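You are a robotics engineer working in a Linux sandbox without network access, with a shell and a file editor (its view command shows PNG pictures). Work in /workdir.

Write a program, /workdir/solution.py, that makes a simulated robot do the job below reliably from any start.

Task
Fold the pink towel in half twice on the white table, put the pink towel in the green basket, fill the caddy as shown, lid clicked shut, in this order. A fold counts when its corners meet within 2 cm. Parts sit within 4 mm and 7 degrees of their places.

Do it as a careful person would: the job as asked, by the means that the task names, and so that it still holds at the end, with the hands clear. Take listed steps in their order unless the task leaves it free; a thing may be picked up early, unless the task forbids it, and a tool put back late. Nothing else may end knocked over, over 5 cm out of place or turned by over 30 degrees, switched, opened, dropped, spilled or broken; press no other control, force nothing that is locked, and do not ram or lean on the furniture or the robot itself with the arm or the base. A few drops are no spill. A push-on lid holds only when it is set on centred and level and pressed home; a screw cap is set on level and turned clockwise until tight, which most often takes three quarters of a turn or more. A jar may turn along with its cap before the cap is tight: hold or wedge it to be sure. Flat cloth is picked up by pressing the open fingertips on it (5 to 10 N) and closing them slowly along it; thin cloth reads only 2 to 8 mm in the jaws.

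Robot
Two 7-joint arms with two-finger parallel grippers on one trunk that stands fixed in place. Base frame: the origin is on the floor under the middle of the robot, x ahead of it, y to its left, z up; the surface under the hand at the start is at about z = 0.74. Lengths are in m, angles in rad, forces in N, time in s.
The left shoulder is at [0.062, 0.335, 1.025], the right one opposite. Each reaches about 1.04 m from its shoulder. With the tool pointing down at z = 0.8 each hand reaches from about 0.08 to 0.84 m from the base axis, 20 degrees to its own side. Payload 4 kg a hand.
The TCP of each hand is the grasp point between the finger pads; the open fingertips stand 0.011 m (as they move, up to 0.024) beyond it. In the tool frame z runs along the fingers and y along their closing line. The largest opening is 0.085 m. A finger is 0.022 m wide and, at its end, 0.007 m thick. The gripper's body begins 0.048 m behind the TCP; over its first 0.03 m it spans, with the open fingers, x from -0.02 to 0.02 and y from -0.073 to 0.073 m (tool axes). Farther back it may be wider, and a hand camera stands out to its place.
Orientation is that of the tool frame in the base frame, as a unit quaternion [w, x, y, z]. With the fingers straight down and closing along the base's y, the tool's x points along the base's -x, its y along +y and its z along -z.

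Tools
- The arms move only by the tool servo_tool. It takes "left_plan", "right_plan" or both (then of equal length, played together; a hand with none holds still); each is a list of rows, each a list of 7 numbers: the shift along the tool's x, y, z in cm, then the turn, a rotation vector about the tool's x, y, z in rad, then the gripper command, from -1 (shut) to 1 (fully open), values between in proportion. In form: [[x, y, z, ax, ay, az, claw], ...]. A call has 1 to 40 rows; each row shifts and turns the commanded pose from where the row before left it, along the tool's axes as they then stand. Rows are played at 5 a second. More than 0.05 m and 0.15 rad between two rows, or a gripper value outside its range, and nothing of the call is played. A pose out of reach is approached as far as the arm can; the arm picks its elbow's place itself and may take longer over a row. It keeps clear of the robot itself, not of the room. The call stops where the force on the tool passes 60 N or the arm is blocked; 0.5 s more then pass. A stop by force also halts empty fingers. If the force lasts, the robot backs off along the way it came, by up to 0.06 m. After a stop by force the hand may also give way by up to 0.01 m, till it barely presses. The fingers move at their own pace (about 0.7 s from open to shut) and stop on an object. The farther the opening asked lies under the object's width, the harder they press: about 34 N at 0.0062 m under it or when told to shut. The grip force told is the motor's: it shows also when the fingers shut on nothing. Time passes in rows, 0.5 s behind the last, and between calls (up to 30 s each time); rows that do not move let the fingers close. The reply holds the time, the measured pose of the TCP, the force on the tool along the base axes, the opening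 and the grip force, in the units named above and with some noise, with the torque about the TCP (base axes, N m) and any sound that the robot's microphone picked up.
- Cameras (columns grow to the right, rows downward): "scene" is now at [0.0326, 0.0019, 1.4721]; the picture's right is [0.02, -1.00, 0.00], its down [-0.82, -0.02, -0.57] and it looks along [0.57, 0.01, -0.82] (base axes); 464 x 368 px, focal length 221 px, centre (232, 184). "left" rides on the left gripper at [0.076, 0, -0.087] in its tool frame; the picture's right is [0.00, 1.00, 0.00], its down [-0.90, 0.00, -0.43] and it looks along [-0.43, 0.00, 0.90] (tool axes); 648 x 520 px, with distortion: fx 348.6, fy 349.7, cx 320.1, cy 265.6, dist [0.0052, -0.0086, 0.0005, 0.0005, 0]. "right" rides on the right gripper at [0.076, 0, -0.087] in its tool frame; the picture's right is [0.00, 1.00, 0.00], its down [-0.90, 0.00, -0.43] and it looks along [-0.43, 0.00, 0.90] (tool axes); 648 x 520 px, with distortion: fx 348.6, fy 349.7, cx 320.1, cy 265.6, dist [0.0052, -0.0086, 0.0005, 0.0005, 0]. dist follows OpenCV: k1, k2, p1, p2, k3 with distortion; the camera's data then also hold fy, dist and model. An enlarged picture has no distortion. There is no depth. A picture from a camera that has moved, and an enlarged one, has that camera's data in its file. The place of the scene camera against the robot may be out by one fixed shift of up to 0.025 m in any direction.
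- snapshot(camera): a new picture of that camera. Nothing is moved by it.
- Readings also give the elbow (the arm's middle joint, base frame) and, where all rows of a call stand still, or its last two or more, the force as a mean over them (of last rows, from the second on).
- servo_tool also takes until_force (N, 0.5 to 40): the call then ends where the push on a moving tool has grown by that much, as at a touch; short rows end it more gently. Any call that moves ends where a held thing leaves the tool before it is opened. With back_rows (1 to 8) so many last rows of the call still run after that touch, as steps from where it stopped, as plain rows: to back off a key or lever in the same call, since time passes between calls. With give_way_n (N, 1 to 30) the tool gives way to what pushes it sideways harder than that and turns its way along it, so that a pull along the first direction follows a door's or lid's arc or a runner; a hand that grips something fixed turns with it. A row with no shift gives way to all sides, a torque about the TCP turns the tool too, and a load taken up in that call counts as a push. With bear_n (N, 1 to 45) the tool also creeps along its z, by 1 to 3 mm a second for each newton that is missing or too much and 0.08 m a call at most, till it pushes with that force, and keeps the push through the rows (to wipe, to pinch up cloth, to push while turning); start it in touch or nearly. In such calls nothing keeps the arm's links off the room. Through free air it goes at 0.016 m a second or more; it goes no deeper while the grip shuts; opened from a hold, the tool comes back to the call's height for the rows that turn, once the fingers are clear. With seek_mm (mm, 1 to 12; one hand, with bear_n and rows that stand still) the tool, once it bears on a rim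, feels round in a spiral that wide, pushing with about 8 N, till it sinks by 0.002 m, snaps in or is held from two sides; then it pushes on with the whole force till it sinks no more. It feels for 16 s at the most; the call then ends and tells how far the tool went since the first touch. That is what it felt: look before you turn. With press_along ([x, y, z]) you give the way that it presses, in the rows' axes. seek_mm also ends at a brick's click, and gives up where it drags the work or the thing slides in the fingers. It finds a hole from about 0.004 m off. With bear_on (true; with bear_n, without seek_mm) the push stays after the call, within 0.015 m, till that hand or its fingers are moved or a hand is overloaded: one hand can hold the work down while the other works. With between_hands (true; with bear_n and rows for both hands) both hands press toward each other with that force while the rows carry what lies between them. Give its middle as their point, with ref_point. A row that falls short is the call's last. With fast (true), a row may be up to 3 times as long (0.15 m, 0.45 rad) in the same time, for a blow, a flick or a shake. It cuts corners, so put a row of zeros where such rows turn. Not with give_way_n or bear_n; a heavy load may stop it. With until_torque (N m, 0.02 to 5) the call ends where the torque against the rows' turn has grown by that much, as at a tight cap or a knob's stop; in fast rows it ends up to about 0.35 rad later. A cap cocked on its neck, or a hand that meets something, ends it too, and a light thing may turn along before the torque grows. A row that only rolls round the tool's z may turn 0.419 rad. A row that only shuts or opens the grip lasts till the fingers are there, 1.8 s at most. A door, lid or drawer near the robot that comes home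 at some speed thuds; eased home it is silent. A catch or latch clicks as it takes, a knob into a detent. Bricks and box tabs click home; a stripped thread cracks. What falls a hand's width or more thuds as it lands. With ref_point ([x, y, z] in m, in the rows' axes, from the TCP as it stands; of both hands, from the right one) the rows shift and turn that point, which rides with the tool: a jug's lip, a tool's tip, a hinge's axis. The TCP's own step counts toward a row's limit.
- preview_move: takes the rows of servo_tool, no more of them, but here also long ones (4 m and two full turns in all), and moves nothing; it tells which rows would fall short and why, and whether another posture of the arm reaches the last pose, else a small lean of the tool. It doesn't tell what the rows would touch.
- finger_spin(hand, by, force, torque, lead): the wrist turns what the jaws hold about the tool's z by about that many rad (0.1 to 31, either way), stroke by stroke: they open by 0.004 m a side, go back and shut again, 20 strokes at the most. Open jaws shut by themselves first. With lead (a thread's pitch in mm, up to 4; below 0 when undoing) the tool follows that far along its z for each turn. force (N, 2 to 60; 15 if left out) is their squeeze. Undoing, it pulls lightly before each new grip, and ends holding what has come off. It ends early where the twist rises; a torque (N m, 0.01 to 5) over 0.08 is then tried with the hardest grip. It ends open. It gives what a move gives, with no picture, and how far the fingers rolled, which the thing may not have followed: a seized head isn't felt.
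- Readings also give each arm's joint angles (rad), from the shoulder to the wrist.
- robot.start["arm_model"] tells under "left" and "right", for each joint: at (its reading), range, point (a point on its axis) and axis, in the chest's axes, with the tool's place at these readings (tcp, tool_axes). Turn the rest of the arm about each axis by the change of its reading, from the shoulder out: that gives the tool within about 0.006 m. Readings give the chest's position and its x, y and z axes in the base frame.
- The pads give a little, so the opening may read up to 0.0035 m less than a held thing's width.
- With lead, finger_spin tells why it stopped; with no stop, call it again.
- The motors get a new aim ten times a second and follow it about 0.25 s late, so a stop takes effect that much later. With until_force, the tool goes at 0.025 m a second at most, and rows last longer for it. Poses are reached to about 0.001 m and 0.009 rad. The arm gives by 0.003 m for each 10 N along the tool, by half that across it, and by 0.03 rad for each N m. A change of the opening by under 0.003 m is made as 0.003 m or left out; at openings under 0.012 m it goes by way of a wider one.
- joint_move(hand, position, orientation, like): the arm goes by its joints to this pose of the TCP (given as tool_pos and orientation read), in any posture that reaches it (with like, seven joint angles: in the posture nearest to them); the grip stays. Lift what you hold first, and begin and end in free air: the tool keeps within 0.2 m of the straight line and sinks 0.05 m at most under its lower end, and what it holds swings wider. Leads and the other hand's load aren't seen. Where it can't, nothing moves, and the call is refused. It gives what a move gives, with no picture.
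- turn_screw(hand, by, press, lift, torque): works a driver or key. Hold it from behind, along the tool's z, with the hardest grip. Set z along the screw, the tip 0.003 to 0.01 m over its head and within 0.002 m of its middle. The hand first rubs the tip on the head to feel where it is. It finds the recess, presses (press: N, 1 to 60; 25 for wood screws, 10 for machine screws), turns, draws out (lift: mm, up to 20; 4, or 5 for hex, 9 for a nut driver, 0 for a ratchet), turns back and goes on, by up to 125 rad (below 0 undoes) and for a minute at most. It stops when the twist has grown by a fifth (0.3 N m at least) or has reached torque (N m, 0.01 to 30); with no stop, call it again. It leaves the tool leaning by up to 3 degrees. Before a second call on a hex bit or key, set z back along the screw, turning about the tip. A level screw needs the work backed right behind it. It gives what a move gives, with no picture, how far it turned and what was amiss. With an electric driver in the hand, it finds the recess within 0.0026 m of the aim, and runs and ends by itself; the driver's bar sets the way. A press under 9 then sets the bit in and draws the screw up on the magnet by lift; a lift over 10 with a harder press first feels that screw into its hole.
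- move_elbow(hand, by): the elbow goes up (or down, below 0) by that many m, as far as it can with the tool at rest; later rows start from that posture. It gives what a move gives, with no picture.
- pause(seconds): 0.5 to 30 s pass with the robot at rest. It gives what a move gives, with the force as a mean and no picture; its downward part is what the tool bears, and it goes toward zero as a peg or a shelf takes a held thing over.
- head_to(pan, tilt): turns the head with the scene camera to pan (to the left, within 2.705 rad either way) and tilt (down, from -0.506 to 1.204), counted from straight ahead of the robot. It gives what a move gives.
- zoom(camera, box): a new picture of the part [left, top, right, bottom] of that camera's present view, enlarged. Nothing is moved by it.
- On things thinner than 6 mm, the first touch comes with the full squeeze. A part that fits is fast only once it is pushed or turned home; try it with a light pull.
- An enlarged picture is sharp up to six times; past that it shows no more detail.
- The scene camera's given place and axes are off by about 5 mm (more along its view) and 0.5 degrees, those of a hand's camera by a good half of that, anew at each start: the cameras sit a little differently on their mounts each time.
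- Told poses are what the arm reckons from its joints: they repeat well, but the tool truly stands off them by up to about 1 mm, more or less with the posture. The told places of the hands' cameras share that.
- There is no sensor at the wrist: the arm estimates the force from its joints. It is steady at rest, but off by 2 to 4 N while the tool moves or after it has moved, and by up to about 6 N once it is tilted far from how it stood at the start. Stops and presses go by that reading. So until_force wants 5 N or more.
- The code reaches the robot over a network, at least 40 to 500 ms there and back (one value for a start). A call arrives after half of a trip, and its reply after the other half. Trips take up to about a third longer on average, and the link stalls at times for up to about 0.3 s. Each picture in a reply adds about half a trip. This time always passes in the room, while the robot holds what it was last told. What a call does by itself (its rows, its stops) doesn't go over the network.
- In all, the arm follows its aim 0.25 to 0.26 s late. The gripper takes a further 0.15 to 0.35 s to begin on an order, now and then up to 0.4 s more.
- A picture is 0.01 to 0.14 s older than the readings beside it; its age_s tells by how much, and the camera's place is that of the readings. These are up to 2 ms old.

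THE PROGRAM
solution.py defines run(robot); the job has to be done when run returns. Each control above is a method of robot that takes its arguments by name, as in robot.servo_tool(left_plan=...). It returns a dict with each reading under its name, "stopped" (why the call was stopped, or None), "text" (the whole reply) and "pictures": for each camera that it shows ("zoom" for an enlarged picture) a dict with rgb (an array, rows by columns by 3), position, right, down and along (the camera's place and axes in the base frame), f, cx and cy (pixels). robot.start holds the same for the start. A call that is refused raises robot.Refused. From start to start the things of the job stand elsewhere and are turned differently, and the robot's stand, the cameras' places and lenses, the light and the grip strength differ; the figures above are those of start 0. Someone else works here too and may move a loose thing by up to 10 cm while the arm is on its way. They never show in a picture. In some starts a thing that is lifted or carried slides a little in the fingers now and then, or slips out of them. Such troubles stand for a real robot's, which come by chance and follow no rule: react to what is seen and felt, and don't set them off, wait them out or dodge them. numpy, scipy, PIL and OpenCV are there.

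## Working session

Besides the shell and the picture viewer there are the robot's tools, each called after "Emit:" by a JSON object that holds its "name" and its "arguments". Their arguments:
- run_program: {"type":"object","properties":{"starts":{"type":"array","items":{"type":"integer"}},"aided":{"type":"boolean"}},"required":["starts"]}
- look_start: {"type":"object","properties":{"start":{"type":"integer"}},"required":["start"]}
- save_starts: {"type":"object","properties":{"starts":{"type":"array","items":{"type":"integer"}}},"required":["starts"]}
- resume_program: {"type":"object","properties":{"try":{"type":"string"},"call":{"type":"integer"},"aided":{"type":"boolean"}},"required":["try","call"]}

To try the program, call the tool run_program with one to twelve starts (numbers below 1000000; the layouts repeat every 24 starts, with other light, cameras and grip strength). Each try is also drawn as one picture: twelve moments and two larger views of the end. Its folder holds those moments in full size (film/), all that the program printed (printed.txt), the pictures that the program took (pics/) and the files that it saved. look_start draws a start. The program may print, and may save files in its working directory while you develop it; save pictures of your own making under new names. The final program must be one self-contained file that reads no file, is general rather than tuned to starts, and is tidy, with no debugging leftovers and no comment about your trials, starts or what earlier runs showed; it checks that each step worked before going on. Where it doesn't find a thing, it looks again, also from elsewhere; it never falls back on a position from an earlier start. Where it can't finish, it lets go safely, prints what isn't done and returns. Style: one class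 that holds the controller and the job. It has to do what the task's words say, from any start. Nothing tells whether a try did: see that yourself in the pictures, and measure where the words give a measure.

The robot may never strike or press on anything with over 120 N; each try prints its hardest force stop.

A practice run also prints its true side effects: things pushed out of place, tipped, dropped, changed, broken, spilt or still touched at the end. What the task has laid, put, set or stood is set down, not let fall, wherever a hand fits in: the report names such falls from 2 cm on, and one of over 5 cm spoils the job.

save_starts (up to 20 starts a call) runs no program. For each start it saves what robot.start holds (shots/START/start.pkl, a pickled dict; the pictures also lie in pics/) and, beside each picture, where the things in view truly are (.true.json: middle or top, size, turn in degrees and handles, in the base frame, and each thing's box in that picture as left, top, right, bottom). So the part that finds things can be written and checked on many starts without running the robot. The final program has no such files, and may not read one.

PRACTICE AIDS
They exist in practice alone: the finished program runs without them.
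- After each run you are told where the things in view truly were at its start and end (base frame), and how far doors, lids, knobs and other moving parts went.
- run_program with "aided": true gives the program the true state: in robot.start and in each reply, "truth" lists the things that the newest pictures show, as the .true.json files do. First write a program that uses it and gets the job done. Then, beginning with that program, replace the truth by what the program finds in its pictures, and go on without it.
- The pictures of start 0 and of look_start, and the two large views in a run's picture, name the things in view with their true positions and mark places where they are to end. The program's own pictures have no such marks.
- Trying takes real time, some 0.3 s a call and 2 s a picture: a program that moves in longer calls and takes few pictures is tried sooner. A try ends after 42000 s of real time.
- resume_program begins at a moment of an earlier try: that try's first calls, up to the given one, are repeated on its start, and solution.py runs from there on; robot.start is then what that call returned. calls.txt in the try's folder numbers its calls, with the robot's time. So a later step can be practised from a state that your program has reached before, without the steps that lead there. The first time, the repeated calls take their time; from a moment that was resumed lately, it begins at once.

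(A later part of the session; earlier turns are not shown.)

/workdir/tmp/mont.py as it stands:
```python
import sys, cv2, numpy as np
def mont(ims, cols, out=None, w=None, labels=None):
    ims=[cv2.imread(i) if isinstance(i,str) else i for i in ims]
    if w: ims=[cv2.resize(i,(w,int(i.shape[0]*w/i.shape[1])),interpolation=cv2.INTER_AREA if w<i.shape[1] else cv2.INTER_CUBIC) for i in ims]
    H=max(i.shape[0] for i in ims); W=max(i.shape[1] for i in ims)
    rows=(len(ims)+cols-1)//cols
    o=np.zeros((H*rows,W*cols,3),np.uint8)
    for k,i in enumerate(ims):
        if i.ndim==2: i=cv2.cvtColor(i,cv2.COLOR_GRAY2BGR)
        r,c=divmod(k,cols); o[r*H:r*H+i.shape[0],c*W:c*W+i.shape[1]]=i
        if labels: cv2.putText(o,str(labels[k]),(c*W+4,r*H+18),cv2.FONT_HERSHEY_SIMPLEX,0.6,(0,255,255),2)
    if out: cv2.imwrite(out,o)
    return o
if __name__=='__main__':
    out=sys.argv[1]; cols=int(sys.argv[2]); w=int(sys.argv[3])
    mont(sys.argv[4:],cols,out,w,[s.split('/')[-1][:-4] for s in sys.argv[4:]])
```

```bash
cd /workdir; cat src/b3_see.py; cat dev/dbg.py dev/h1.py dev/h3.py
```

```text
def remounted(picture, mount):
    """The picture with its camera shifted and turned, in the camera's own axes."""
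    axes = camera_axes(picture)
    right, down, along = turn(mount[3:]) @ axes
    return {**picture, "position": picture["position"] + mount[:3] @ axes, "right": right, "down": down, "along": along}


def prepared(picture):
    """The picture, smoothed and with the light's colour taken out, and with nothing hidden yet."""
    raw = cv2.GaussianBlur(picture["rgb"].astype(np.float32), (0, 0), 0.8)
    some = raw[::4, ::4].reshape(-1, 3)
    grey = some[(some.max(1) > 70) & (some.max(1) < 250) & (some.min(1) > 0.68 * some.max(1))]
    cast = np.median(grey / grey.mean(1, keepdims=True), 0) if len(grey) > 100 else np.ones(3)
    burnt = np.clip((raw - 235) / 18, 0, 1)
    balanced = np.minimum(raw / cast + burnt * np.maximum(raw - raw / cast, 0), 255).astype(np.float32)
    return {**picture, "position": np.array(picture["position"], float), "smooth": raw, "tints": {},
            "hsv": cv2.cvtColor(balanced / 255, cv2.COLOR_RGB2HSV), "open": np.ones(raw.shape[:2], np.float32)}


def tint(picture, colour):
    """How surely each pixel has a colour, from 0 to 1."""
    if colour not in picture["tints"]:
        first, last, palest, deepest = COLOURS[colour]
        hue, saturation, value = np.moveaxis(picture["hsv"], 2, 0)
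        off = np.abs(wrap(hue - (first + last) / 2, 360)) - (last - first) / 2
        palest = palest * (1 - 0.55 * np.clip((value - 0.94) / 0.05, 0, 1))
        margin = np.minimum.reduce([-off / 5, (saturation - palest) / 0.08, (deepest - saturation) / 0.08,
                                    (saturation * value - 0.035) / 0.03])
        picture["tints"][colour] = np.clip(0.5 + margin, 0, 1).astype(np.float32)
    return picture["tints"][colour]


def placed(pose, points):
    return pose[0] + np.asarray(points, float) @ pose[1].T


def composed(pose, other):
    return placed(pose, other[0]), pose[1] @ other[1]


def inverse(pose):
    return -pose[0] @ pose[1], pose[1].T


def standing(xy, z, yaw):
    return at(xy, z), turn([0, 0, yaw])


def shadow(picture, bodies, margin=0):
    """The pixels that convex bodies (points of the base frame) cover."""
    mask = np.zeros(picture["open"].shape, np.uint8)
    for body in bodies:
        pixels = project(picture, body)
        pixels = pixels[pixels[:, 0] > -5000]
        if len(pixels) > 2:
            hull = cv2.convexHull(np.round(pixels * 8).astype(np.int32))
            cv2.fillConvexPoly(mask, hull, 1, shift=3)
            if margin:
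                cv2.polylines(mask, [hull], True, 1, 2 * margin, shift=3)
    return mask > 0


def hidden(picture, bodies, margin=4):
    return {**picture, "open": picture["open"] * ~shadow(picture, bodies, margin)}


def fingertip(opening):
    """How far the fingertips stand beyond the TCP."""
    return 0.011 + 0.92 * (math.sqrt(0.05714 ** 2 - (opening / 2 - 0.0049) ** 2) - 0.04304)


def block(xs, ys, zs):
    return np.array([(x, y, z) for x in xs for y in ys for z in zs], float)


def fingers(opening):
    """The gripper as convex bodies in the tool frame."""
    inner, tip = opening / 2, fingertip(opening)
    bodies = [block((-0.02, 0.02), (-0.04, 0.04), (-0.11, -0.069))]
    for side in (1, -1):
        bodies.append(block((-0.0115, 0.0115), (side * inner, side * (inner + 0.0145)), (tip - 0.04, tip)))
        bodies.append(np.vstack([block((-0.014, 0.014), (side * inner, side * (inner + 0.03)), [tip - 0.045]),
                                 block((-0.02, 0.02), (side * 0.006, side * 0.075), [-0.085]),
                                 block((-0.014, 0.014), [side * (inner + 0.038)], [tip - 0.07])]))
    return bodies


def lattice(middle, half, cell):
    """The points of a level grid; its first index runs along x."""
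    steps = [np.arange(-h, h + cell / 2, cell) for h in np.broadcast_to(half, 2)]
    return np.stack(np.meshgrid(middle[0] + steps[0], middle[1] + steps[1], indexing="ij"), -1)


def laid_out(picture, image, grid, z):
    """An image's values where the grid's points lie at a height."""
    return sample(image, project(picture, np.dstack([grid, np.full(grid.shape[:2], z)])))


def best_votes(grid, yaws, ballots, count):
    """The best places and yaws; ballots(yaw) gives maps over the grid, each with the offset at which it is read."""
    cell = grid[1, 0, 0] - grid[0, 0, 0]
    rows, columns = grid.shape[:2]
    best, best_yaw = np.full((rows, columns), -np.inf), np.zeros((rows, columns))
    for yaw in yaws:
        total = np.zeros((rows, columns), np.float32)
        for image, offset in ballots(yaw):
            i, j = (int(round(v / cell)) for v in offset[:2])
            if abs(i) < rows and abs(j) < columns:
                total[max(-i, 0):rows - max(i, 0), max(-j, 0):columns - max(j, 0)] += \
                    image[max(i, 0):rows - max(-i, 0), max(j, 0):columns - max(-j, 0)]
        best_yaw[total > best] = yaw
        best = np.maximum(best, total)
    found = []
    for _ in range(count):
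        peak = np.unravel_index(np.argmax(cv2.GaussianBlur(best, (0, 0), 0.6)), best.shape)
        found.append((grid[peak], best_yaw[peak], best[peak]))
        best = np.where(np.linalg.norm(grid - grid[peak], axis=2) < 0.025, 0, best)
    return found


def strongest_steps(picture, pixels, normals, reach, weigh):
    """For each pixel, how far along its normal the picture has an edge, and whether it has one at all."""
    steps = np.arange(-reach - 3, reach + 3.1, 0.5)
    lines = pixels[:, None] + steps[:, None] * normals[:, None]
    values = sample(picture["smooth"], lines)
    slope = np.linalg.norm(np.gradient(values, axis=1), axis=2)
    seen = ndimage.minimum_filter1d(sample(picture["open"], lines), 9, axis=1) > 0.99
    score = weigh(lines, values, slope) * seen * (slope >= ndimage.maximum_filter1d(slope, 3, axis=1))
    peak = 6 + np.argmax((score * np.exp(-0.7 * (steps / reach) ** 2))[:, 6:-6], axis=1)
    index = np.arange(len(pixels))
    before, here, after = (slope[index, peak + k] for k in (-1, 0, 1))
    fraction = np.clip((after - before) / np.maximum(2 * (2 * here - before - after), 1e-6), -0.5, 0.5)
    return steps[peak] + 0.5 * fraction, score[index, peak] > 1, seen[:, len(steps) // 2]


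def part_matches(part, picture, pose, reach):
    """Points on the part's outline, their normals in the picture, and where the picture has that edge."""
    points, normals = [], []
    for piece in part.pieces:
        pixels = project(picture, placed(pose, piece))
        ring = cv2.convexHull(pixels.astype(np.float32), returnPoints=False)[:, 0]
        sides = np.roll(pixels[ring], -1, 0) - pixels[ring]
        lengths = np.linalg.norm(sides, axis=1)
        ends = np.cumsum(lengths)
        along = np.linspace(0, ends[-1], int(np.clip(ends[-1] / 4, 12, 160)), endpoint=False)
        side = np.minimum(np.searchsorted(ends, along, side="right"), len(ring) - 1)
        share = ((ends[side] - along) / np.maximum(lengths[side], 1e-6))[:, None]
        points.append(share * piece[ring[side]] + (1 - share) * piece[np.roll(ring, -1)[side]])
        normals.append(sides[side, ::-1] * [1, -1] / np.maximum(lengths[side, None], 1e-6))
    points, normals = np.vstack(points), np.vstack(normals)
    pixels = project(picture, placed(pose, points))

    def weigh(lines, values, slope):
        own = sample(tint(picture, part.colour), lines)
        return slope * np.clip(np.roll(own, 4, 1) - np.roll(own, -5, 1) - 0.25, 0, 1)

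    off, found, seen = strongest_steps(picture, pixels, normals, reach, weigh)
    return points, normals, pixels + off[:, None] * normals, found, seen


def caddy_matches(picture, pose, reach):
    """Points on the edges of the caddy's top, their normals in the picture, and where the picture has that edge."""
    points, ways, hole = CADDY_EDGES
    pixels = project(picture, placed(pose, points))
    sides = project(picture, placed(pose, points + 0.001 * np.cross(UP, ways))) - pixels
    normals = sides[:, ::-1] * [-1, 1] / np.maximum(np.linalg.norm(sides, axis=1, keepdims=True), 1e-6)

    def weigh(lines, values, slope):
        light = np.log(values.mean(2) + 20)
        fall = np.roll(light, 2, 1) - np.roll(light, -2, 1)
        _, saturation, value = np.moveaxis(sample(picture["hsv"], lines), 2, 0)
        plain = ndimage.maximum_filter1d(saturation * np.minimum(value / 0.4, 1), 11, axis=1) < 0.3
        return plain * np.sqrt(np.clip(np.where(hole[:, None], fall, np.abs(fall)) / 0.03, 0, 9))

    off, found, seen = strongest_steps(picture, pixels, normals, reach, weigh)
    return points, normals, pixels + off[:, None] * normals, found, seen


def fitted(pictures, matches, pose, doubt, pivot=None, mount_doubt=(0,) * 6, reaches=(10, 6, 3, 3)):
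    """Moves a body till its edges lie on those of the pictures.

    doubt is how far the body may be off in each of three shifts and three turns about the pivot (a pose), and
    mount_doubt the same for the camera on its mount. Gives the pose, the mount, the share of the edge points in
    view that fit, and their number.
    """
    centre, frame = pivot or (pose[0], np.eye(3))
    doubt = np.array([*doubt, *mount_doubt], float)
    free = doubt > 0

    def guess(values):
        change = np.zeros(12)
        change[free] = values * doubt[free]
        swing = turn(frame @ change[3:6])
        return ((centre + frame @ change[:3] + swing @ (pose[0] - centre), swing @ pose[1]), change[6:],
                [remounted(picture, change[6:]) for picture in pictures] if free[6:].any() else pictures)

    def misses(values, edges):
        moved, _, views = guess(values)
        return np.concatenate([np.sum((project(view, placed(moved, points[found])) - pixels[found]) * normals[found], 1)
                               for view, (points, normals, pixels, found, _) in zip(views, edges)])

    values = np.zeros(free.sum())
    for reach in reaches:
        moved, _, views = guess(values)
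        edges = [matches(view, moved, reach) for view in views]
        for _ in range(4):
            miss = misses(values, edges)
            slopes = np.column_stack([(misses(values + 0.01 * step, edges) - miss) / 0.01 for step in np.eye(len(values))])
            weighted = slopes.T * 0.5 / (1 + (miss / (0.25 * reach)) ** 2)
            values = values - np.linalg.solve(weighted @ slopes + np.eye(len(values)), weighted @ miss + values)
    good = int(np.sum(np.abs(misses(values, edges)) < 1.3))
    return (*guess(values)[:2], good / max(sum(edge[4].sum() for edge in edges), 1), good)


def part_fit(part, pictures, pose, doubt, **options):
    return fitted(pictures, lambda *arguments: part_matches(part, *arguments), pose, doubt, **options)


def likeness(part, pictures, pose):
    """How much more of the part's colour lies within its outline than just outside of it, from 0 to about 1."""
    inside, outside, area, rim = 0.0, 0.0, 0.0, 0.0
    for picture in pictures:
        bodies = [placed(pose, piece) for piece in part.pieces]
        body = shadow(picture, bodies) * picture["open"]
        ring = (shadow(picture, bodies, 7) & ~shadow(picture, bodies, 2)) * picture["open"]
        own = tint(picture, part.colour)
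        inside, outside = inside + np.sum(body * own), outside + np.sum(ring * own)
        area, rim = area + body.sum(), rim + ring.sum()
    return min(inside / max(area, 150) / part.cover, 1.1) - 2 * outside / max(rim, 1)


def find_part(part, pictures, middle, half, foot=TRAY_Z, rest=np.eye(3)):
    """The pose of a part that stands (or rests as given) near a place, and how well the pictures bear it out."""
    core = np.array(part.core) @ rest.T
    grid = lattice(middle, np.add(half, np.abs(core[:, :2]).max() + 0.01), 0.003)
    maps = {}
    for z in np.unique(core[:, 2].round(3)):
        seen = sum(laid_out(picture, picture["open"], grid, foot + z) for picture in pictures)
        own = sum(laid_out(picture, tint(picture, part.colour) * picture["open"], grid, foot + z) for picture in pictures)
        maps[z] = cv2.GaussianBlur((own / (seen + 0.3)).astype(np.float32), (0, 0), 0.7)
    span = 2 * math.pi if rest[2, 2] < 0.5 else math.pi * (part.turns > 0 and part is not PARTS["brush"])

    def ballots(yaw):
        return [(maps[point[2].round(3)], point) for point in core @ turn([0, 0, yaw]).T]

    sway = 0.02 if part.turns == 1 else 0.0
    found = [(None, 0.0)]
    for xy, yaw, votes in best_votes(grid, np.arange(0, span + 0.01, math.pi / 18), ballots, 4):
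        if votes > 0.15 * len(core):
            pose = part_fit(part, pictures, (at(xy, foot), turn([0, 0, yaw]) @ rest),
                            (0.004, 0.004, 0.002, sway, sway, 0.2 * (span > 0)), reaches=(8, 5, 3))[0]
            found.append((pose, likeness(part, pictures, pose)))
    return max(found, key=lambda candidate: candidate[1])


def find_caddy(pictures, middle, half, filled=()):
    """The pose of the caddy near a place, the share of its edge points in view that fit, and their number."""
    grid = lattice(middle, np.add(half, 0.13), 0.0025)
    falls = np.zeros((16, *grid.shape[:2]), np.float32)
    for picture in pictures:
        light = cv2.GaussianBlur(laid_out(picture, np.log(picture["smooth"].mean(2) + 20), grid, TABLE_Z + CADDY[2]),
                                 (0, 0), 0.6)
        plain = picture["open"] * (picture["hsv"][..., 1] * np.minimum(picture["hsv"][..., 2] / 0.4, 1) < 0.3)
        plain = cv2.erode(laid_out(picture, plain.astype(np.float32), grid, TABLE_Z + CADDY[2]), np.ones((3, 3))) > 0.9
        along_x, along_y = np.gradient(-light)
        strength = plain * np.minimum(np.hypot(along_x, along_y) / 0.05, 1)
        for k in range(16):
            falls[k] += strength * np.maximum(np.cos(np.arctan2(along_y, along_x) - k * math.pi / 8), 0) ** 8
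    falls = np.array([cv2.dilate(fall, np.ones((3, 3))) for fall in falls / len(pictures)])
    either = 0.5 * np.maximum(falls, np.roll(falls, 8, 0))
    contents = [(8 * np.mean([laid_out(picture, tint(picture, part.colour), grid, TABLE_Z + part.seat + z)
                              for picture in pictures], 0) / len(part.core), at(part.place, 0) + [x, y, 0])
                for part in (PARTS[key] for key in filled) for x, y, z in part.core]
    points, ways, hole = (values[::2] for values in CADDY_EDGES)

    def ballots(yaw):
        swing = turn([0, 0, yaw])
        bins = np.round((np.arctan2(ways[:, 1], ways[:, 0]) + yaw) * 8 / math.pi).astype(int) % 16
        return ([((falls if deep else either)[k], swing @ point) for point, k, deep in zip(points, bins, hole)]
                + [(image, swing @ point) for image, point in contents])

    found = []
    for xy, yaw, _ in best_votes(grid, np.radians(np.arange(0, 360, 3)), ballots, 3):
        pose = standing(xy, TABLE_Z, yaw)
        found.append(caddy_fit(pictures, pose, filled))
    return max(found, key=lambda candidate: candidate[1] * candidate[2])


def seated(part, caddy):
    return placed(caddy, at(part.place, part.seat)), caddy[1]


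def caddy_fit(pictures, pose, filled=(), reaches=(8, 5, 3, 3)):
    contents = [placed(seated(PARTS[key], pose), piece) for key in filled for piece in PARTS[key].pieces]
    pose, _, share, count = fitted([hidden(picture, contents) for picture in pictures], caddy_matches, pose,
                                   (0.005, 0.005, 0.0015, 0, 0, 0.05), reaches=reaches)
    return pose, share, count




import os, time, pickle, sys, traceback
LAYOUTS=np.array([[0.473, 0.22, 0.521, -0.319], [0.479, 0.34, 0.529, -0.356], [0.424, 0.423, 0.453, -0.273], [0.515, 0.506, 0.549, -0.132], [0.473, 0.264, 0.532, -0.273], [0.392, 0.378, 0.427, -0.282], [0.507, 0.388, 0.559, -0.274], [0.416, 0.31, 0.47, -0.32], [0.522, 0.251, 0.573, -0.357], [0.505, 0.333, 0.561, -0.355], [0.456, 0.418, 0.503, -0.248], [0.463, 0.36, 0.52, -0.316], [0.409, 0.326, 0.462, -0.325], [0.516, 0.428, 0.586, -0.244], [0.489, 0.419, 0.509, -0.261], [0.416, 0.336, 0.494, -0.355], [0.527, 0.295, 0.544, -0.336], [0.41, 0.602, 0.479, -0.041], [0.526, 0.603, 0.554, 0.016], [0.451, 0.39, 0.517, -0.307], [0.462, 0.342, 0.523, -0.31], [0.527, 0.315, 0.56, -0.353], [0.53, 0.296, 0.573, -0.362], [0.386, 0.478, 0.422, -0.144]])

NAMES={'dish':'blue soap dish','soap':'yellow soap','lid':'soap dish lid','mug':'red tooth mug','tube':'toothpaste tube','comb':'wooden comb','brush':'orange toothbrush','caddy':'wash caddy'}
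HT={'dish':.0195,'soap':.027,'lid':.023,'mug':.088,'tube':.124,'comb':.15,'brush':.178,'caddy':.036}
def fmt(v):
    if isinstance(v,SimpleNamespace): return '<'+' '.join(k+'='+fmt(x) for k,x in vars(v).items() if k in('tip','angle','flaw','inward','space','neighbour'))+'>'
    if isinstance(v,dict): return '{'+' '.join('%s:%s'%(k,fmt(x)) for k,x in list(v.items())[:4])+'}' if 'rgb' not in v else 'pic'
    if isinstance(v,(list,tuple)): return '('+' '.join(fmt(x) for x in v[:5])+')'
    if isinstance(v,np.ndarray): return '['+' '.join('%.4g'%round(x,4) for x in v.ravel())+']' if v.size<=6 else 'A'
    if isinstance(v,float): return '%.4g'%v
    return 'f' if callable(v) else str(v)
class Dev(Job):
    def __init__(s,robot):
        s.t0=time.time(); s.calls=0; s.logf=open('log.txt','w'); s.depth=0; s.known={}; s.state=dict(robot.start)
        if 'scene' not in robot.start.get('pictures',{}): robot.start['pictures']=robot.snapshot(camera='scene')['pictures']; s.calls=1
        super().__init__(robot); s.note(robot.start)
        for h in HANDS:
            if s.state[h+'_opening']<0.083: s.opening[h]=0. if s.state[h+'_gripper_force']>3 else s.state[h+'_opening']
        try:
            v=[*s.known['green basket']['centre'][:2],*s.known['grey toiletries tray']['centre'][:2]]; s.layout=int(np.argmin(np.linalg.norm(LAYOUTS-v,axis=1)))
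        except KeyError: s.layout=-1
    def note(s,r):
        for t in r.get('truth') or []:
            if 'centre' in t: s.known[t['name']]={**t,'call':s.calls}
    def log(s,*a):
        print('[%d %.0fs r%.0f]'%(s.calls,s.state['time'],time.time()-s.t0),' '*s.depth,*[fmt(x) for x in a],file=s.logf,flush=True)
    def T(s,key):
        t=s.known.get(NAMES.get(key,key)); return t if t and t['call']>=s.calls-1 else None
    def err(s,key,pose):
        t=s.T(key)
        if t is None or pose is None: return 'n/a'
        c=placed(pose,[0,-0.0025*(key=='brush'),HT[key]/2])
        return 'err%s yaw%.0f tilt%.1f/%d'%(fmt(((c-t['centre'])*1000).round(1)),math.degrees(wrap(heading(pose[1][:,0])-math.radians(t['yaw']),math.pi)),math.degrees(math.acos(min(pose[1][2,2],1))),t['tilt'])
    def call(s,name,**k):
        s.calls+=1; r=super().call(name,**k); s.note(r)
        if name in ('snapshot','zoom'):
            f=sys._getframe(1)
            while f.f_code.co_name in('picture','look','overview','wrapped','<listcomp>','<dictcomp>','see_towel'): f=f.f_back
            p=r['pictures']['zoom' if name=='zoom' else k['camera']]; os.makedirs('my',exist_ok=True); n='my/%03d_%s'%(s.calls,f.f_code.co_name)
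            cv2.imwrite(n+'.png',p['rgb'][:,:,::-1]); pickle.dump(({a:v for a,v in p.items() if a!='rgb'},r.get('truth'),{h:s.pose(h) for h in HANDS},k['camera']),open(n+'.pkl','wb'))
            t=s.T('pink towel')
            if t and not s.filled and s.caddy is None and t['call']==s.calls: s.log('TOWEL',' '.join(fmt(np.array(c)) for c in t['own_corners']),'open',t.get('lies_open'),'top',t.get('top_z'))
        else:
            with open('moves.pkl','ab') as f: pickle.dump((s.calls,name,k,None,{a:b for a,b in r.items() if a not in ('pictures','truth')}),f)
        extra=[l for l in r['text'].split('\n') if not l.startswith(('left_','right_','chest','head','time','taken','left joints allow','right joints allow','stops so far','hardest press')) and 'cx and cy' not in l]
        if extra: s.log('>',name,' | '.join(e[:110] for e in extra))
        return r
    def snap(s,tag=None):
        if s.lane is not None: s.overview(s.lane.middle,0.3)
def traced(name,after=None):
    f=getattr(Job,name)
    def wrapped(s,*a,**k):
        if not after: s.log(name,*[x for x in a if not isinstance(x,tuple)])
        s.depth+=1
        try: r=f(s,*a,**k)
        except Exception as e: s.depth-=1; s.log('!!',name,repr(e)); raise
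        s.depth-=1
        if after: s.log(name,*after(s,r,*a,**k))
        return r
    setattr(Dev,name,wrapped)
for n in 'survey clear_lane set_aside move_caddy pick insert press_lid fill lift_towel lift_anywhere hang_anew spread_out hang_and_lay first_fold second_fold put_in_basket hands_free let_go'.split(): traced(n)
traced('find_basket',lambda s,r,*a:(s.basket,s.T('green basket') and s.T('green basket')['centre']))
traced('mark_lane',lambda s,r:(s.lane.left,s.lane.right,s.lane.front,s.lane.middle))
traced('find_parts',lambda s,r,*a:('missing',r,'; '.join(k+' '+s.err(k,p) for k,p in s.loose.items())))
traced('seen',lambda s,r,key,*a:(key,s.err(key,r)))
traced('best_grip',lambda s,r,key:(key,r))
traced('close_in',lambda s,r,key,a:(key,a,'->',r,s.tips('right')))
traced('still_there',lambda s,r,key,p:(key,r,s.err(key,s.loose[key])))
traced('measure_caddy',lambda s,r:(s.err('caddy',s.caddy),s.mount['right']*1000))
traced('in_hand',lambda s,r,key,h:(key,'held',r[0],'same' if r is h else '','gap',s.gap('right'),s.err(key,composed(s.pose('right'),r)),'| caddy',s.err('caddy',s.caddy),'| foot',composed(s.pose('right'),r)[0][2]-TABLE_Z))
traced('check_seat',lambda s,r,key:(key,s.err(key,seated(PARTS[key],s.caddy))))
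traced('take_corners',lambda s,r,c,*a,**k:(r,'gaps',[s.gap(h) for h in c],[s.tips(h) for h in c]))
traced('seen_anew',lambda s,r,h,c,z:(h,c.tip,'->',r))
traced('gather',lambda s,r,hands,w:([s.gap(h) for h in hands],[s.tips(h) for h in hands]))
traced('carry',lambda s,r,w,*a:([s.gap(h) for h in w[0]],[s.tips(h) for h in w[0]]))
traced('near_corners',lambda s,r:(r,))
traced('trail',lambda s,r,*a:(r[1][:3],))
traced('upper_corner',lambda s,r:(r,))
traced('folded_shape',lambda s,r,*a:(r[0],))
def guarded(s,f):
    try: f()
    except Exception as e: s.log('END',traceback.format_exc()); print('END',repr(e))
FILL={1,5,8,13,19,20}
def run(robot):
    s=Dev(robot); s.log('layout',s.layout)
    def fill():
        s.survey(); s.clear_lane(); s.park('left'); s.move_caddy(); s.measure_caddy(); s.find_parts(PARTS, s.tray[0][:2], (0.2, 0.26))
        for key in PARTS: s.fill(key)
        s.look('right',s.caddy[0]+0.05*UP,0.35,0.0)
        for key in PARTS: s.log('FINAL',key,s.err(key,seated(PARTS[key],s.caddy)))
    def towel():
        n=[0]; again=s.hang_anew
        def limited(**k):
            n[0]+=1
            if n[0]>2: raise SystemError('enough')
            return again(**k)
        s.hang_anew=limited
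        s.survey(); slid=s.clear_lane(); s.put_in_basket(s.fold_towel())
        if slid>0.03: s.slide_basket(-slid)
        s.find_basket(s.basket[0])
    guarded(s,fill if s.layout in FILL else towel)
RUN=int(os.getcwd().split('/')[-1].split('_')[0]) if os.getcwd().split('/')[-1][:3].isdigit() else 0
def run(robot):
    s=Dev(robot); s.log('cwd',os.getcwd(),RUN)
    s.lane=SimpleNamespace(left=.2035,right=-.205,front=.395,middle=np.array([.545,.0335])); s.basket=(np.array([.505,.336]),np.array([.218,.247]),.07); s.scene_shift=np.array([.003,.006])
    def state(tag):
        o,cs=towel_in(s.overview(s.lane.middle+[0,.04],0.17),s.lane.middle,0.3,0.755); K=np.array(s.T('pink towel')['own_corners'])
        q=(o-box[0])@turn([0,0,box[2]])[:2,:2]; near=q[(q[:,0]>-.07)&(q[:,0]<-.04)]; far=q[(q[:,0]>.04)&(q[:,0]<.07)]
        s.log(tag,'near',near[:,1].min(),near[:,1].max(),'far',far[:,1].min(),far[:,1].max(),'SPREAD',max(np.linalg.norm((a-b)[:2]) for a in K for b in K))
    def A(end,h,hend):
        s.facing = {"left": math.pi, "right": 0.0}
        s.take_corners({"left": s.box_corner(box, 1, -1), "right": s.box_corner(box, -1, -1)}, GRABS["double"])
        flip(end,h,hend)
    def B(end,h,hend,w=0.055,out=0.01):
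        over=across(way(box[2])); f=way(box[2]); G={}
        for hand,a in (('left',1),('right',-1)):
            c=s.box_corner(box,a,-1).tip+(0.006 if a>0 else 0)*over
            tips=at(c-a*0.024*f+(w/2-out)*over,0.739+0.003*(a<0)); axes=tool_axes(box[2]+(a<0)*math.pi,0.07*over+(0.3*f if a<0 else 0))
            G[hand]=(tips-fingertip(w)*axes[:,2],axes,w)
            s.swing(hand,G[hand][0]+at(0.05*a*f,0.09),axes)
        s.follow({k:[(g[0]+0.09*UP,g[1],w),(g[0]+0.035*UP,g[1],w)] for k,g in G.items()})
        s.follow({k:[g] for k,g in G.items()},step=0.005,until_force=14)
        st={k:s.pose(k) for k in G}; ops=[*np.arange(w-0.005,0.011,-0.005),0.,0.,0.]; P={k:[] for k in G}
        for k,(pl,ax) in st.items():
            for lag,o in zip([w,w]+ops,ops): P[k].append((pl-(fingertip(lag)-fingertip(w))*ax[:,2]+at(over*(0.35*(w-lag)+1e-4*len(P[k])),0),None,o))
        s.follow(P,rest=2); s.log('gaps',[s.gap(k) for k in G],[s.tips(k) for k in G]); s.picture('right'); state('pinched')
        flip(end,h,hend)
    def flip(end,h,hend):
        starts = {hand: (s.tips(hand), *yaw_and_lean(s.pose(hand)[1])) for hand in HANDS}
        over = across(way(box[2]))
        s.carry([{hand: s.reaching(hand, tips + at(along * over, up), yaw, lean) for hand, (tips, yaw, lean) in starts.items()}
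                    for along, up in ((0.012, 0.6*h), (0.05, h), (0.1, 0.95*h), (end - 0.015, hend+0.006), (end, hend))], 0.02)
        state('held')
        s.follow({hand: [(s.pose(hand)[0] + 0.002 * UP, None, 0.045)] for hand in HANDS}, rest=2)
        state('open')
        s.follow({hand: [s.reaching(hand, s.tips(hand) + at(along * over, up), *starts[hand][1:], 0.045) for along, up in ((0.0, 0.03), (0.0, 0.08))] for hand in HANDS}, step=0.015)
        s.park(*HANDS); state('end')
    box=s.folded_shape(TOWEL * [0.5, 1], CLOTH_Z + 0.004)[0]; state('start')
    V=[lambda:A(0.151,0.058,0.036),lambda:B(0.158,0.07,0.03)]
    guarded(s,V[(RUN-27)%len(V)])
```

```bash
cd /workdir; echo ------; cut -c1-220 runs/026_start13/log.txt | tail -20; ls runs/026_start13/my
```

```text
------
[6 21s r37]   TOWEL [0.563 0.118 0.743] [0.461 0.211 0.747] [0.444 -0.026 0.743] [0.638 0.015 0.744] open 0.43 top 0.796
[8 24s r42]   TOWEL [0.563 0.118 0.743] [0.461 0.211 0.747] [0.444 -0.026 0.743] [0.638 0.015 0.744] open 0.43 top 0.796
[10 26s r47]   TOWEL [0.563 0.118 0.743] [0.461 0.211 0.747] [0.444 -0.026 0.743] [0.638 0.015 0.744] open 0.43 top 0.796
[10 26s r47]  !! survey RuntimeError('nothing blue is to be seen on the table')
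[10 26s r47]  END Traceback (most recent call last):
  File "solution.py", line 1573, in guarded
    try: f()
         ~^^
  File "solution.py", line 1580, in fill
    s.survey(); s.clear_lane(); s.park('left'); s.move_caddy(); s.measure_caddy(); s.find_parts(PARTS, s.tray[0][:2], (0.2, 0.26))
    ~~~~~~~~^^
  File "solution.py", line 1547, in wrapped
    try: r=f(s,*a,**k)
           ~^^^^^^^^^^
  File "solution.py", line 830, in survey
    dish = self.sight("blue", near - [0.04, 0.6], (0.15, 0.4), 0.002)
  File "solution.py", line 800, in sight
    raise RuntimeError(f"nothing {colour} is to be seen on the table")
RuntimeError: nothing blue is to be seen on the table

004_turn_head.pkl
004_turn_head.png
006_turn_head.pkl
006_turn_head.png
008_turn_head.pkl
008_turn_head.png
010_turn_head.pkl
010_turn_head.png
```

```bash
cd /workdir; grep -n "fill tube" runs/026_start5/log.txt; sed -n '/fill tube/,$p' runs/026_start5/log.txt | cut -c1-200 | head -50
```

```text
117:[209 408s r970]  fill tube
[209 408s r970]  fill tube
[209 408s r970]   pick tube
[209 408s r970]     best_grip tube <angle=0 space=0.01 neighbour=>
[214 415s r991]     seen tube err[0.5 -1.9 -0] yaw-0 tilt0.0/0
[214 415s r991]     best_grip tube <angle=3.142 space=0.01 neighbour=>
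[218 424s r1014]     seen tube err[-0.1 -1.9 -0] yaw3 tilt0.0/0
[218 424s r1014]     best_grip tube <angle=3.142 space=0.01 neighbour=>
[221 429s r1026]     still_there tube True err[-0.1 -1.9 -0] yaw3 tilt0.0/0
[221 429s r1026]    close_in tube 0 -> 3.142 [0.4207 -0.3098 0.8374]
[223 433s r1038]   insert tube
[226 438s r1059]    in_hand tube held [0.0004 -0 0.1161] same gap 0.0101 err[0.2 -1.1 -0.1] yaw-0 tilt0.3/0 | caddy err[-0.5 -1.3 0] yaw-0 tilt0.0/0 | foot 0.2079
[229 442s r1073]    in_hand tube held [0.0004 -0 0.1161] same gap 0.0101 err[-0.1 -1.4 0.2] yaw-0 tilt0.1/0 | caddy err[-0 -1 0] yaw0 tilt0.0/0 | foot 0.0862
[232 445s r1086]    in_hand tube held [0.0004 -0 0.1161] same gap 0.0101 err[-0.6 -1.8 -0.7] yaw-1 tilt0.3/0 | caddy err[-0 -0.7 0] yaw0 tilt0.0/0 | foot 0.0513
[234 452s r1111]    > servo_tool stopped in row 25 (right hand): the force on the tool changed by as much as was asked; the commanded pose now 
[235 452s r1114]    in_hand tube held [0.0004 -0 0.1161] same gap 0.0101 err[0.2 -1.4 0.3] yaw-0 tilt0.4/0 | caddy err[0.3 -0.8 0] yaw-0 tilt0.0/0 | foot 0.006303
[238 457s r1129]   !! check_seat RuntimeError('the toothpaste does not sit in its place')
[238 457s r1129]   hands_free
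[239 459s r1133]   pick tube
[239 459s r1133]     best_grip tube <angle=0 space=0.01 neighbour=>
[243 467s r1154]     seen tube err[0.6 0.2 0] yaw-1 tilt0.0/0
[243 467s r1154]     best_grip tube <angle=3.142 space=0.01 neighbour=>
[247 477s r1175]     seen tube err[0.6 0.3 -0] yaw-1 tilt0.0/0
[247 477s r1175]     best_grip tube <angle=3.142 space=0.01 neighbour=>
[250 482s r1186]     still_there tube False err[0.6 0.3 -0] yaw-1 tilt0.0/0
[251 484s r1189]    close_in tube 0 -> None [0.4116 -0.6811 0.9098]
[251 484s r1189]     best_grip tube <angle=3.142 space=0.01 neighbour=>
[256 494s r1210]     seen tube err[1.5 -0.2 0] yaw0 tilt0.0/0
[256 494s r1210]     best_grip tube <angle=3.142 space=0.01 neighbour=>
[260 504s r1227]     seen tube err[1.5 -0.2 0] yaw0 tilt0.0/0
[260 504s r1227]     best_grip tube <angle=3.142 space=0.01 neighbour=>
[263 508s r1237]     still_there tube False err[1.5 -0.2 0] yaw0 tilt0.0/0
[264 511s r1241]    close_in tube 0 -> None [0.4139 -0.6823 0.9102]
[264 511s r1241]     best_grip tube <angle=3.142 space=0.01 neighbour=>
[269 520s r1262]     seen tube err[0.6 0.6 -0] yaw-1 tilt0.0/0
[269 520s r1262]     best_grip tube <angle=3.142 space=0.01 neighbour=>
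[273 530s r1283]     seen tube err[0.6 -0.4 -0] yaw-0 tilt0.0/0
[273 530s r1283]     best_grip tube <angle=3.142 space=0.01 neighbour=>
[276 535s r1294]     still_there tube False err[0.6 -0.4 -0] yaw-0 tilt0.0/0
[277 538s r1298]    close_in tube 0.004 -> None [0.4084 -0.6832 0.9088]
[277 538s r1298]     best_grip tube <angle=3.142 space=0.01 neighbour=>
[282 547s r1318]     seen tube err[1.4 -0.3 0] yaw-0 tilt0.0/0
[282 547s r1319]     best_grip tube <angle=3.142 space=0.01 neighbour=>
[286 557s r1337]     seen tube err[1.4 -0.3 -0] yaw0 tilt0.0/0
[286 557s r1337]     best_grip tube <angle=3.142 space=0.01 neighbour=>
[289 562s r1348]     still_there tube False err[1.4 -0.3 -0] yaw0 tilt0.0/0
[290 564s r1351]    close_in tube -0.004 -> None [0.4176 -0.6823 0.9104]
[290 564s r1351]     best_grip tube <angle=3.142 space=0.01 neighbour=>
[295 574s r1370]     seen tube err[1.7 0.3 0] yaw-0 tilt0.0/0
[295 574s r1370]     best_grip tube <angle=3.142 space=0.01 neighbour=>
[299 583s r1390]     seen tube err[1.3 -0.3 0] yaw0 tilt0.0/0
```

```bash
cd /workdir; ls runs/026_start5/my | grep png | sed -n '40,60p' | tr '\n' ' '; python3 tmp/mont.py tmp/m.png 3 520 runs/026_start13/my/004_turn_head.png runs/026_start13/my/006_turn_head.png runs/026_start13/my/010_turn_head.png runs/026_start5/my/235_in_hand.png runs/026_start5/my/238_check_seat.png runs/026_start5/my/250_close_in.png; sed -n '/fill comb/,$p' runs/026_start20/log.txt | cut -c1-200 | grep -v best_grip | head -60
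```

```text
157_close_in.png 162_in_hand.png 165_in_hand.png 168_in_hand.png 171_in_hand.png 174_check_seat.png 184_locate.png 189_close_in.png 192_close_in.png 197_in_hand.png 200_in_hand.png 203_in_hand.png 206_in_hand.png 209_check_seat.png 214_locate.png 218_close_in.png 221_close_in.png 226_in_hand.png 229_in_hand.png 232_in_hand.png 235_in_hand.png [208 337s r832]  fill comb
[208 337s r832]   pick comb
[213 344s r851]     seen comb err[2.2 -0.5 -0] yaw1 tilt0.7/2
[217 352s r874]     seen comb err[-1.1 -0.9 -0] yaw1 tilt1.4/2
[220 356s r886]     still_there comb True err[-1.1 -0.9 -0] yaw1 tilt1.4/2
[220 356s r886]    close_in comb 0 -> 3.142 [0.5794 -0.3691 0.8602]
[222 359s r899]   insert comb
[225 364s r917]    in_hand comb held [-0.0014 -0.0009 0.1417]  gap 0.0059 err[-0.6 -0.7 -1.4] yaw0 tilt1.2/1 | caddy err[-1.2 -1 0] yaw0 tilt0.0/0 | foot 0.2056
[228 366s r928]    in_hand comb held [-0.0013 0.0002 0.1413]  gap 0.0059 err[-0.8 -0.3 -0.6] yaw-0 tilt0.7/1 | caddy err[-0.9 -0.9 0] yaw0 tilt0.0/0 | foot 0.08645
[231 368s r938]    in_hand comb held [-0.0007 -0.0001 0.1418]  gap 0.0059 err[-0.1 -1 -0.9] yaw-0 tilt0.8/1 | caddy err[-0.7 -0.7 0] yaw0 tilt0.0/0 | foot 0.05115
[235 377s r972]    > servo_tool stopped in row 10 (right hand): the force on the tool changed by as much as was asked; the commanded pose now 
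[236 377s r974]    in_hand comb held [-0.0014 -0.0008 0.1414]  gap 0.0059 err[-0.4 -0.8 -1] yaw0 tilt0.8/1 | caddy err[-0.8 -0.8 0] yaw0 tilt0.0/0 | foot 0.005012
[239 380s r988]   check_seat comb err[0.3 -1.5 0] yaw0 tilt0.0/1
[239 380s r988]  fill brush
[239 380s r988]   pick brush
[243 390s r1017]     seen brush err[-4.8 -0.9 0] yaw1 tilt1.0/0
[247 394s r1027]     seen brush err[-2.9 -1 0] yaw1 tilt1.5/0
[250 398s r1039]     still_there brush True err[-2.9 -1 0] yaw1 tilt1.5/0
[250 398s r1039]    close_in brush 0 -> 1.571 [0.6352 -0.3829 0.8908]
[252 401s r1049]   insert brush
[255 405s r1068]    in_hand brush held [-0.0035 -0 0.1699] same gap 0.0109 err[-2.3 -0.1 -0.5] yaw0 tilt0.7/2 | caddy err[0.3 -0.7 0] yaw-0 tilt0.0/0 | foot 0.1816
[258 408s r1078]    in_hand brush held [-0.0037 0.0009 0.1702]  gap 0.0109 err[-2.5 -1 0.2] yaw1 tilt0.7/3 | caddy err[0.2 -0.9 0] yaw-0 tilt0.0/0 | foot 0.0852
[261 410s r1087]    in_hand brush held [-0.0066 0.0008 0.1724]  gap 0.0109 err[-4.8 -1.6 -3.1] yaw0 tilt0.4/3 | caddy err[0.6 -1.1 0] yaw0 tilt0.0/0 | foot 0.0489
[263 414s r1101]    > servo_tool stopped in row 10 (right hand): the force on the tool changed by as much as was asked; the commanded pose now 
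[265 415s r1109]    in_hand brush held [-0.0058 0.0008 0.1717]  gap 0.0109 err[-5.1 -0.7 -1.9] yaw0 tilt0.4/3 | caddy err[0.8 -1.1 0] yaw0 tilt0.0/0 | foot 0.05217
[267 419s r1123]    > servo_tool stopped in row 11 (right hand): the force on the tool changed by as much as was asked; the commanded pose now 
[269 421s r1131]    in_hand brush held [-0.007 0.0002 0.1729]  gap 0.0109 err[-5.5 -1 -3.1] yaw1 tilt0.7/3 | caddy err[0.6 -1 0] yaw0 tilt0.0/0 | foot 0.05093
[271 425s r1145]    > servo_tool stopped in row 10 (right hand): the force on the tool changed by as much as was asked; the commanded pose now 
[273 426s r1153]    in_hand brush held [-0.0066 0.0006 0.173]  gap 0.0109 err[-5.2 -1 -2.8] yaw1 tilt0.7/3 | caddy err[1 -0.9 0] yaw0 tilt0.0/0 | foot 0.05226
[275 430s r1166]    > servo_tool stopped in row 10 (right hand): the force on the tool changed by as much as was asked; the commanded pose now 
[277 432s r1174]    in_hand brush held [-0.0071 0.0004 0.1735]  gap 0.0109 err[-5.3 -0.6 -3.1] yaw-0 tilt0.7/3 | caddy err[0.7 -1.1 0] yaw0 tilt0.0/0 | foot 0.0519
[279 436s r1189]    > servo_tool stopped in row 10 (right hand): the force on the tool changed by as much as was asked; the commanded pose now 
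[281 437s r1195]    in_hand brush held [-0.0063 0.0007 0.1726]  gap 0.0109 err[-5.4 -1.1 -3] yaw0 tilt0.7/3 | caddy err[1.2 -0.8 0] yaw0 tilt0.0/0 | foot 0.053
[283 441s r1207]    > servo_tool stopped in row 10 (right hand): the force on the tool changed by as much as was asked; the commanded pose now 
[285 443s r1213]    in_hand brush held [-0.0057 0.0009 0.1724]  gap 0.0109 err[-4.4 -0.9 -2.9] yaw0 tilt0.8/3 | caddy err[0.6 -1.1 0] yaw0 tilt0.0/0 | foot 0.05213
[287 447s r1226]    > servo_tool stopped in row 10 (right hand): the force on the tool changed by as much as was asked; the commanded pose now 
[289 448s r1231]    in_hand brush held [-0.0053 0.0013 0.1721]  gap 0.0109 err[-4.2 -1.1 -2.6] yaw0 tilt0.9/3 | caddy err[1.3 -1.3 0] yaw0 tilt0.0/0 | foot 0.0524
[293 457s r1258]    > servo_tool stopped in row 10 (right hand): the force on the tool changed by as much as was asked; the commanded pose now 
[294 457s r1260]    in_hand brush held [-0.0034 0.0009 0.1711]  gap 0.0109 err[-2.4 -0.9 -1.3] yaw0 tilt0.9/2 | caddy err[0.4 -1 0] yaw0 tilt0.0/0 | foot 0.004759
[297 460s r1270]   !! check_seat RuntimeError('the toothbrush does not sit in its place')
[297 460s r1270]   hands_free
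[298 461s r1272]   pick brush
[301 469s r1289]     seen brush err[1 -5 -0] yaw0 tilt0.9/4
[305 477s r1306]     seen brush err[2.3 -0.5 -0] yaw0 tilt0.6/4
[308 481s r1315]     still_there brush True err[2.3 -0.5 -0] yaw0 tilt0.6/4
[308 481s r1315]    close_in brush 0 -> 1.571 [0.3996 -0.7533 0.8921]
[310 484s r1325]   insert brush
[313 486s r1333]    in_hand brush held [-0.0026 0.0007 0.169]  gap 0.0109 err[-0.1 -0.5 0.7] yaw0 tilt0.3/4 | caddy err[0.5 -0.5 0] yaw-0 tilt0.0/0 | foot 0.1817
[316 489s r1341]    in_hand brush held [-0.0057 0.0005 0.1673]  gap 0.0109 err[-3.2 -0.8 2.2] yaw1 tilt0.7/5 | caddy err[0.7 -0.8 0] yaw0 tilt0.0/0 | foot 0.08819
[319 491s r1350]    in_hand brush held [-0.0058 0.0012 0.1674]  gap 0.0109 err[-3 -0.8 2.4] yaw0 tilt0.8/5 | caddy err[1.3 -1.1 0] yaw0 tilt0.0/0 | foot 0.05144
[321 495s r1359]    > servo_tool stopped in row 8 (right hand): the force on the tool changed by as much as was asked; the commanded pose now l
[323 496s r1364]    in_hand brush held [-0.006 0.0008 0.1679]  gap 0.0109 err[-3.2 -1.1 1.7] yaw0 tilt0.6/4 | caddy err[1.7 -1.1 0] yaw0 tilt0.0/0 | foot 0.05173
[325 500s r1373]    > servo_tool stopped in row 8 (right hand): the force on the tool changed by as much as was asked; the commanded pose now l
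[327 501s r1379]    in_hand brush held [-0.0057 0.0009 0.1675]  gap 0.0109 err[-3.5 -0.9 1.5] yaw-0 tilt0.6/5 | caddy err[1.4 -1.2 0] yaw0 tilt0.0/0 | foot 0.05251
[329 504s r1389]    > servo_tool stopped in row 7 (right hand): the force on the tool changed by as much as was asked; the commanded pose now l
[331 505s r1395]    in_hand brush held [-0.0061 0.0012 0.1682]  gap 0.0109 err[-3.2 -1.7 1.4] yaw0 tilt1.0/5 | caddy err[1.7 -1.1 0] yaw0 tilt0.0/0 | foot 0.05145
[333 509s r1404]    > servo_tool stopped in row 9 (right hand): the force on the tool changed by as much as was asked; the commanded pose now l
[335 510s r1411]    in_hand brush held [-0.0059 0.0009 0.1684]  gap 0.0109 err[-3.5 -1.3 0.9] yaw1 tilt0.9/5 | caddy err[1.5 -1 0] yaw0 tilt0.0/0 | foot 0.05197
[337 514s r1422]    > servo_tool stopped in row 8 (right hand): the force on the tool changed by as much as was asked; the commanded pose now l
[339 516s r1428]    in_hand brush held [-0.0061 0.0022 0.1681]  gap 0.0109 err[-4.9 -1 1] yaw0 tilt0.4/4 | caddy err[2.1 -1.4 0] yaw0 tilt0.0/0 | foot 0.05199
```

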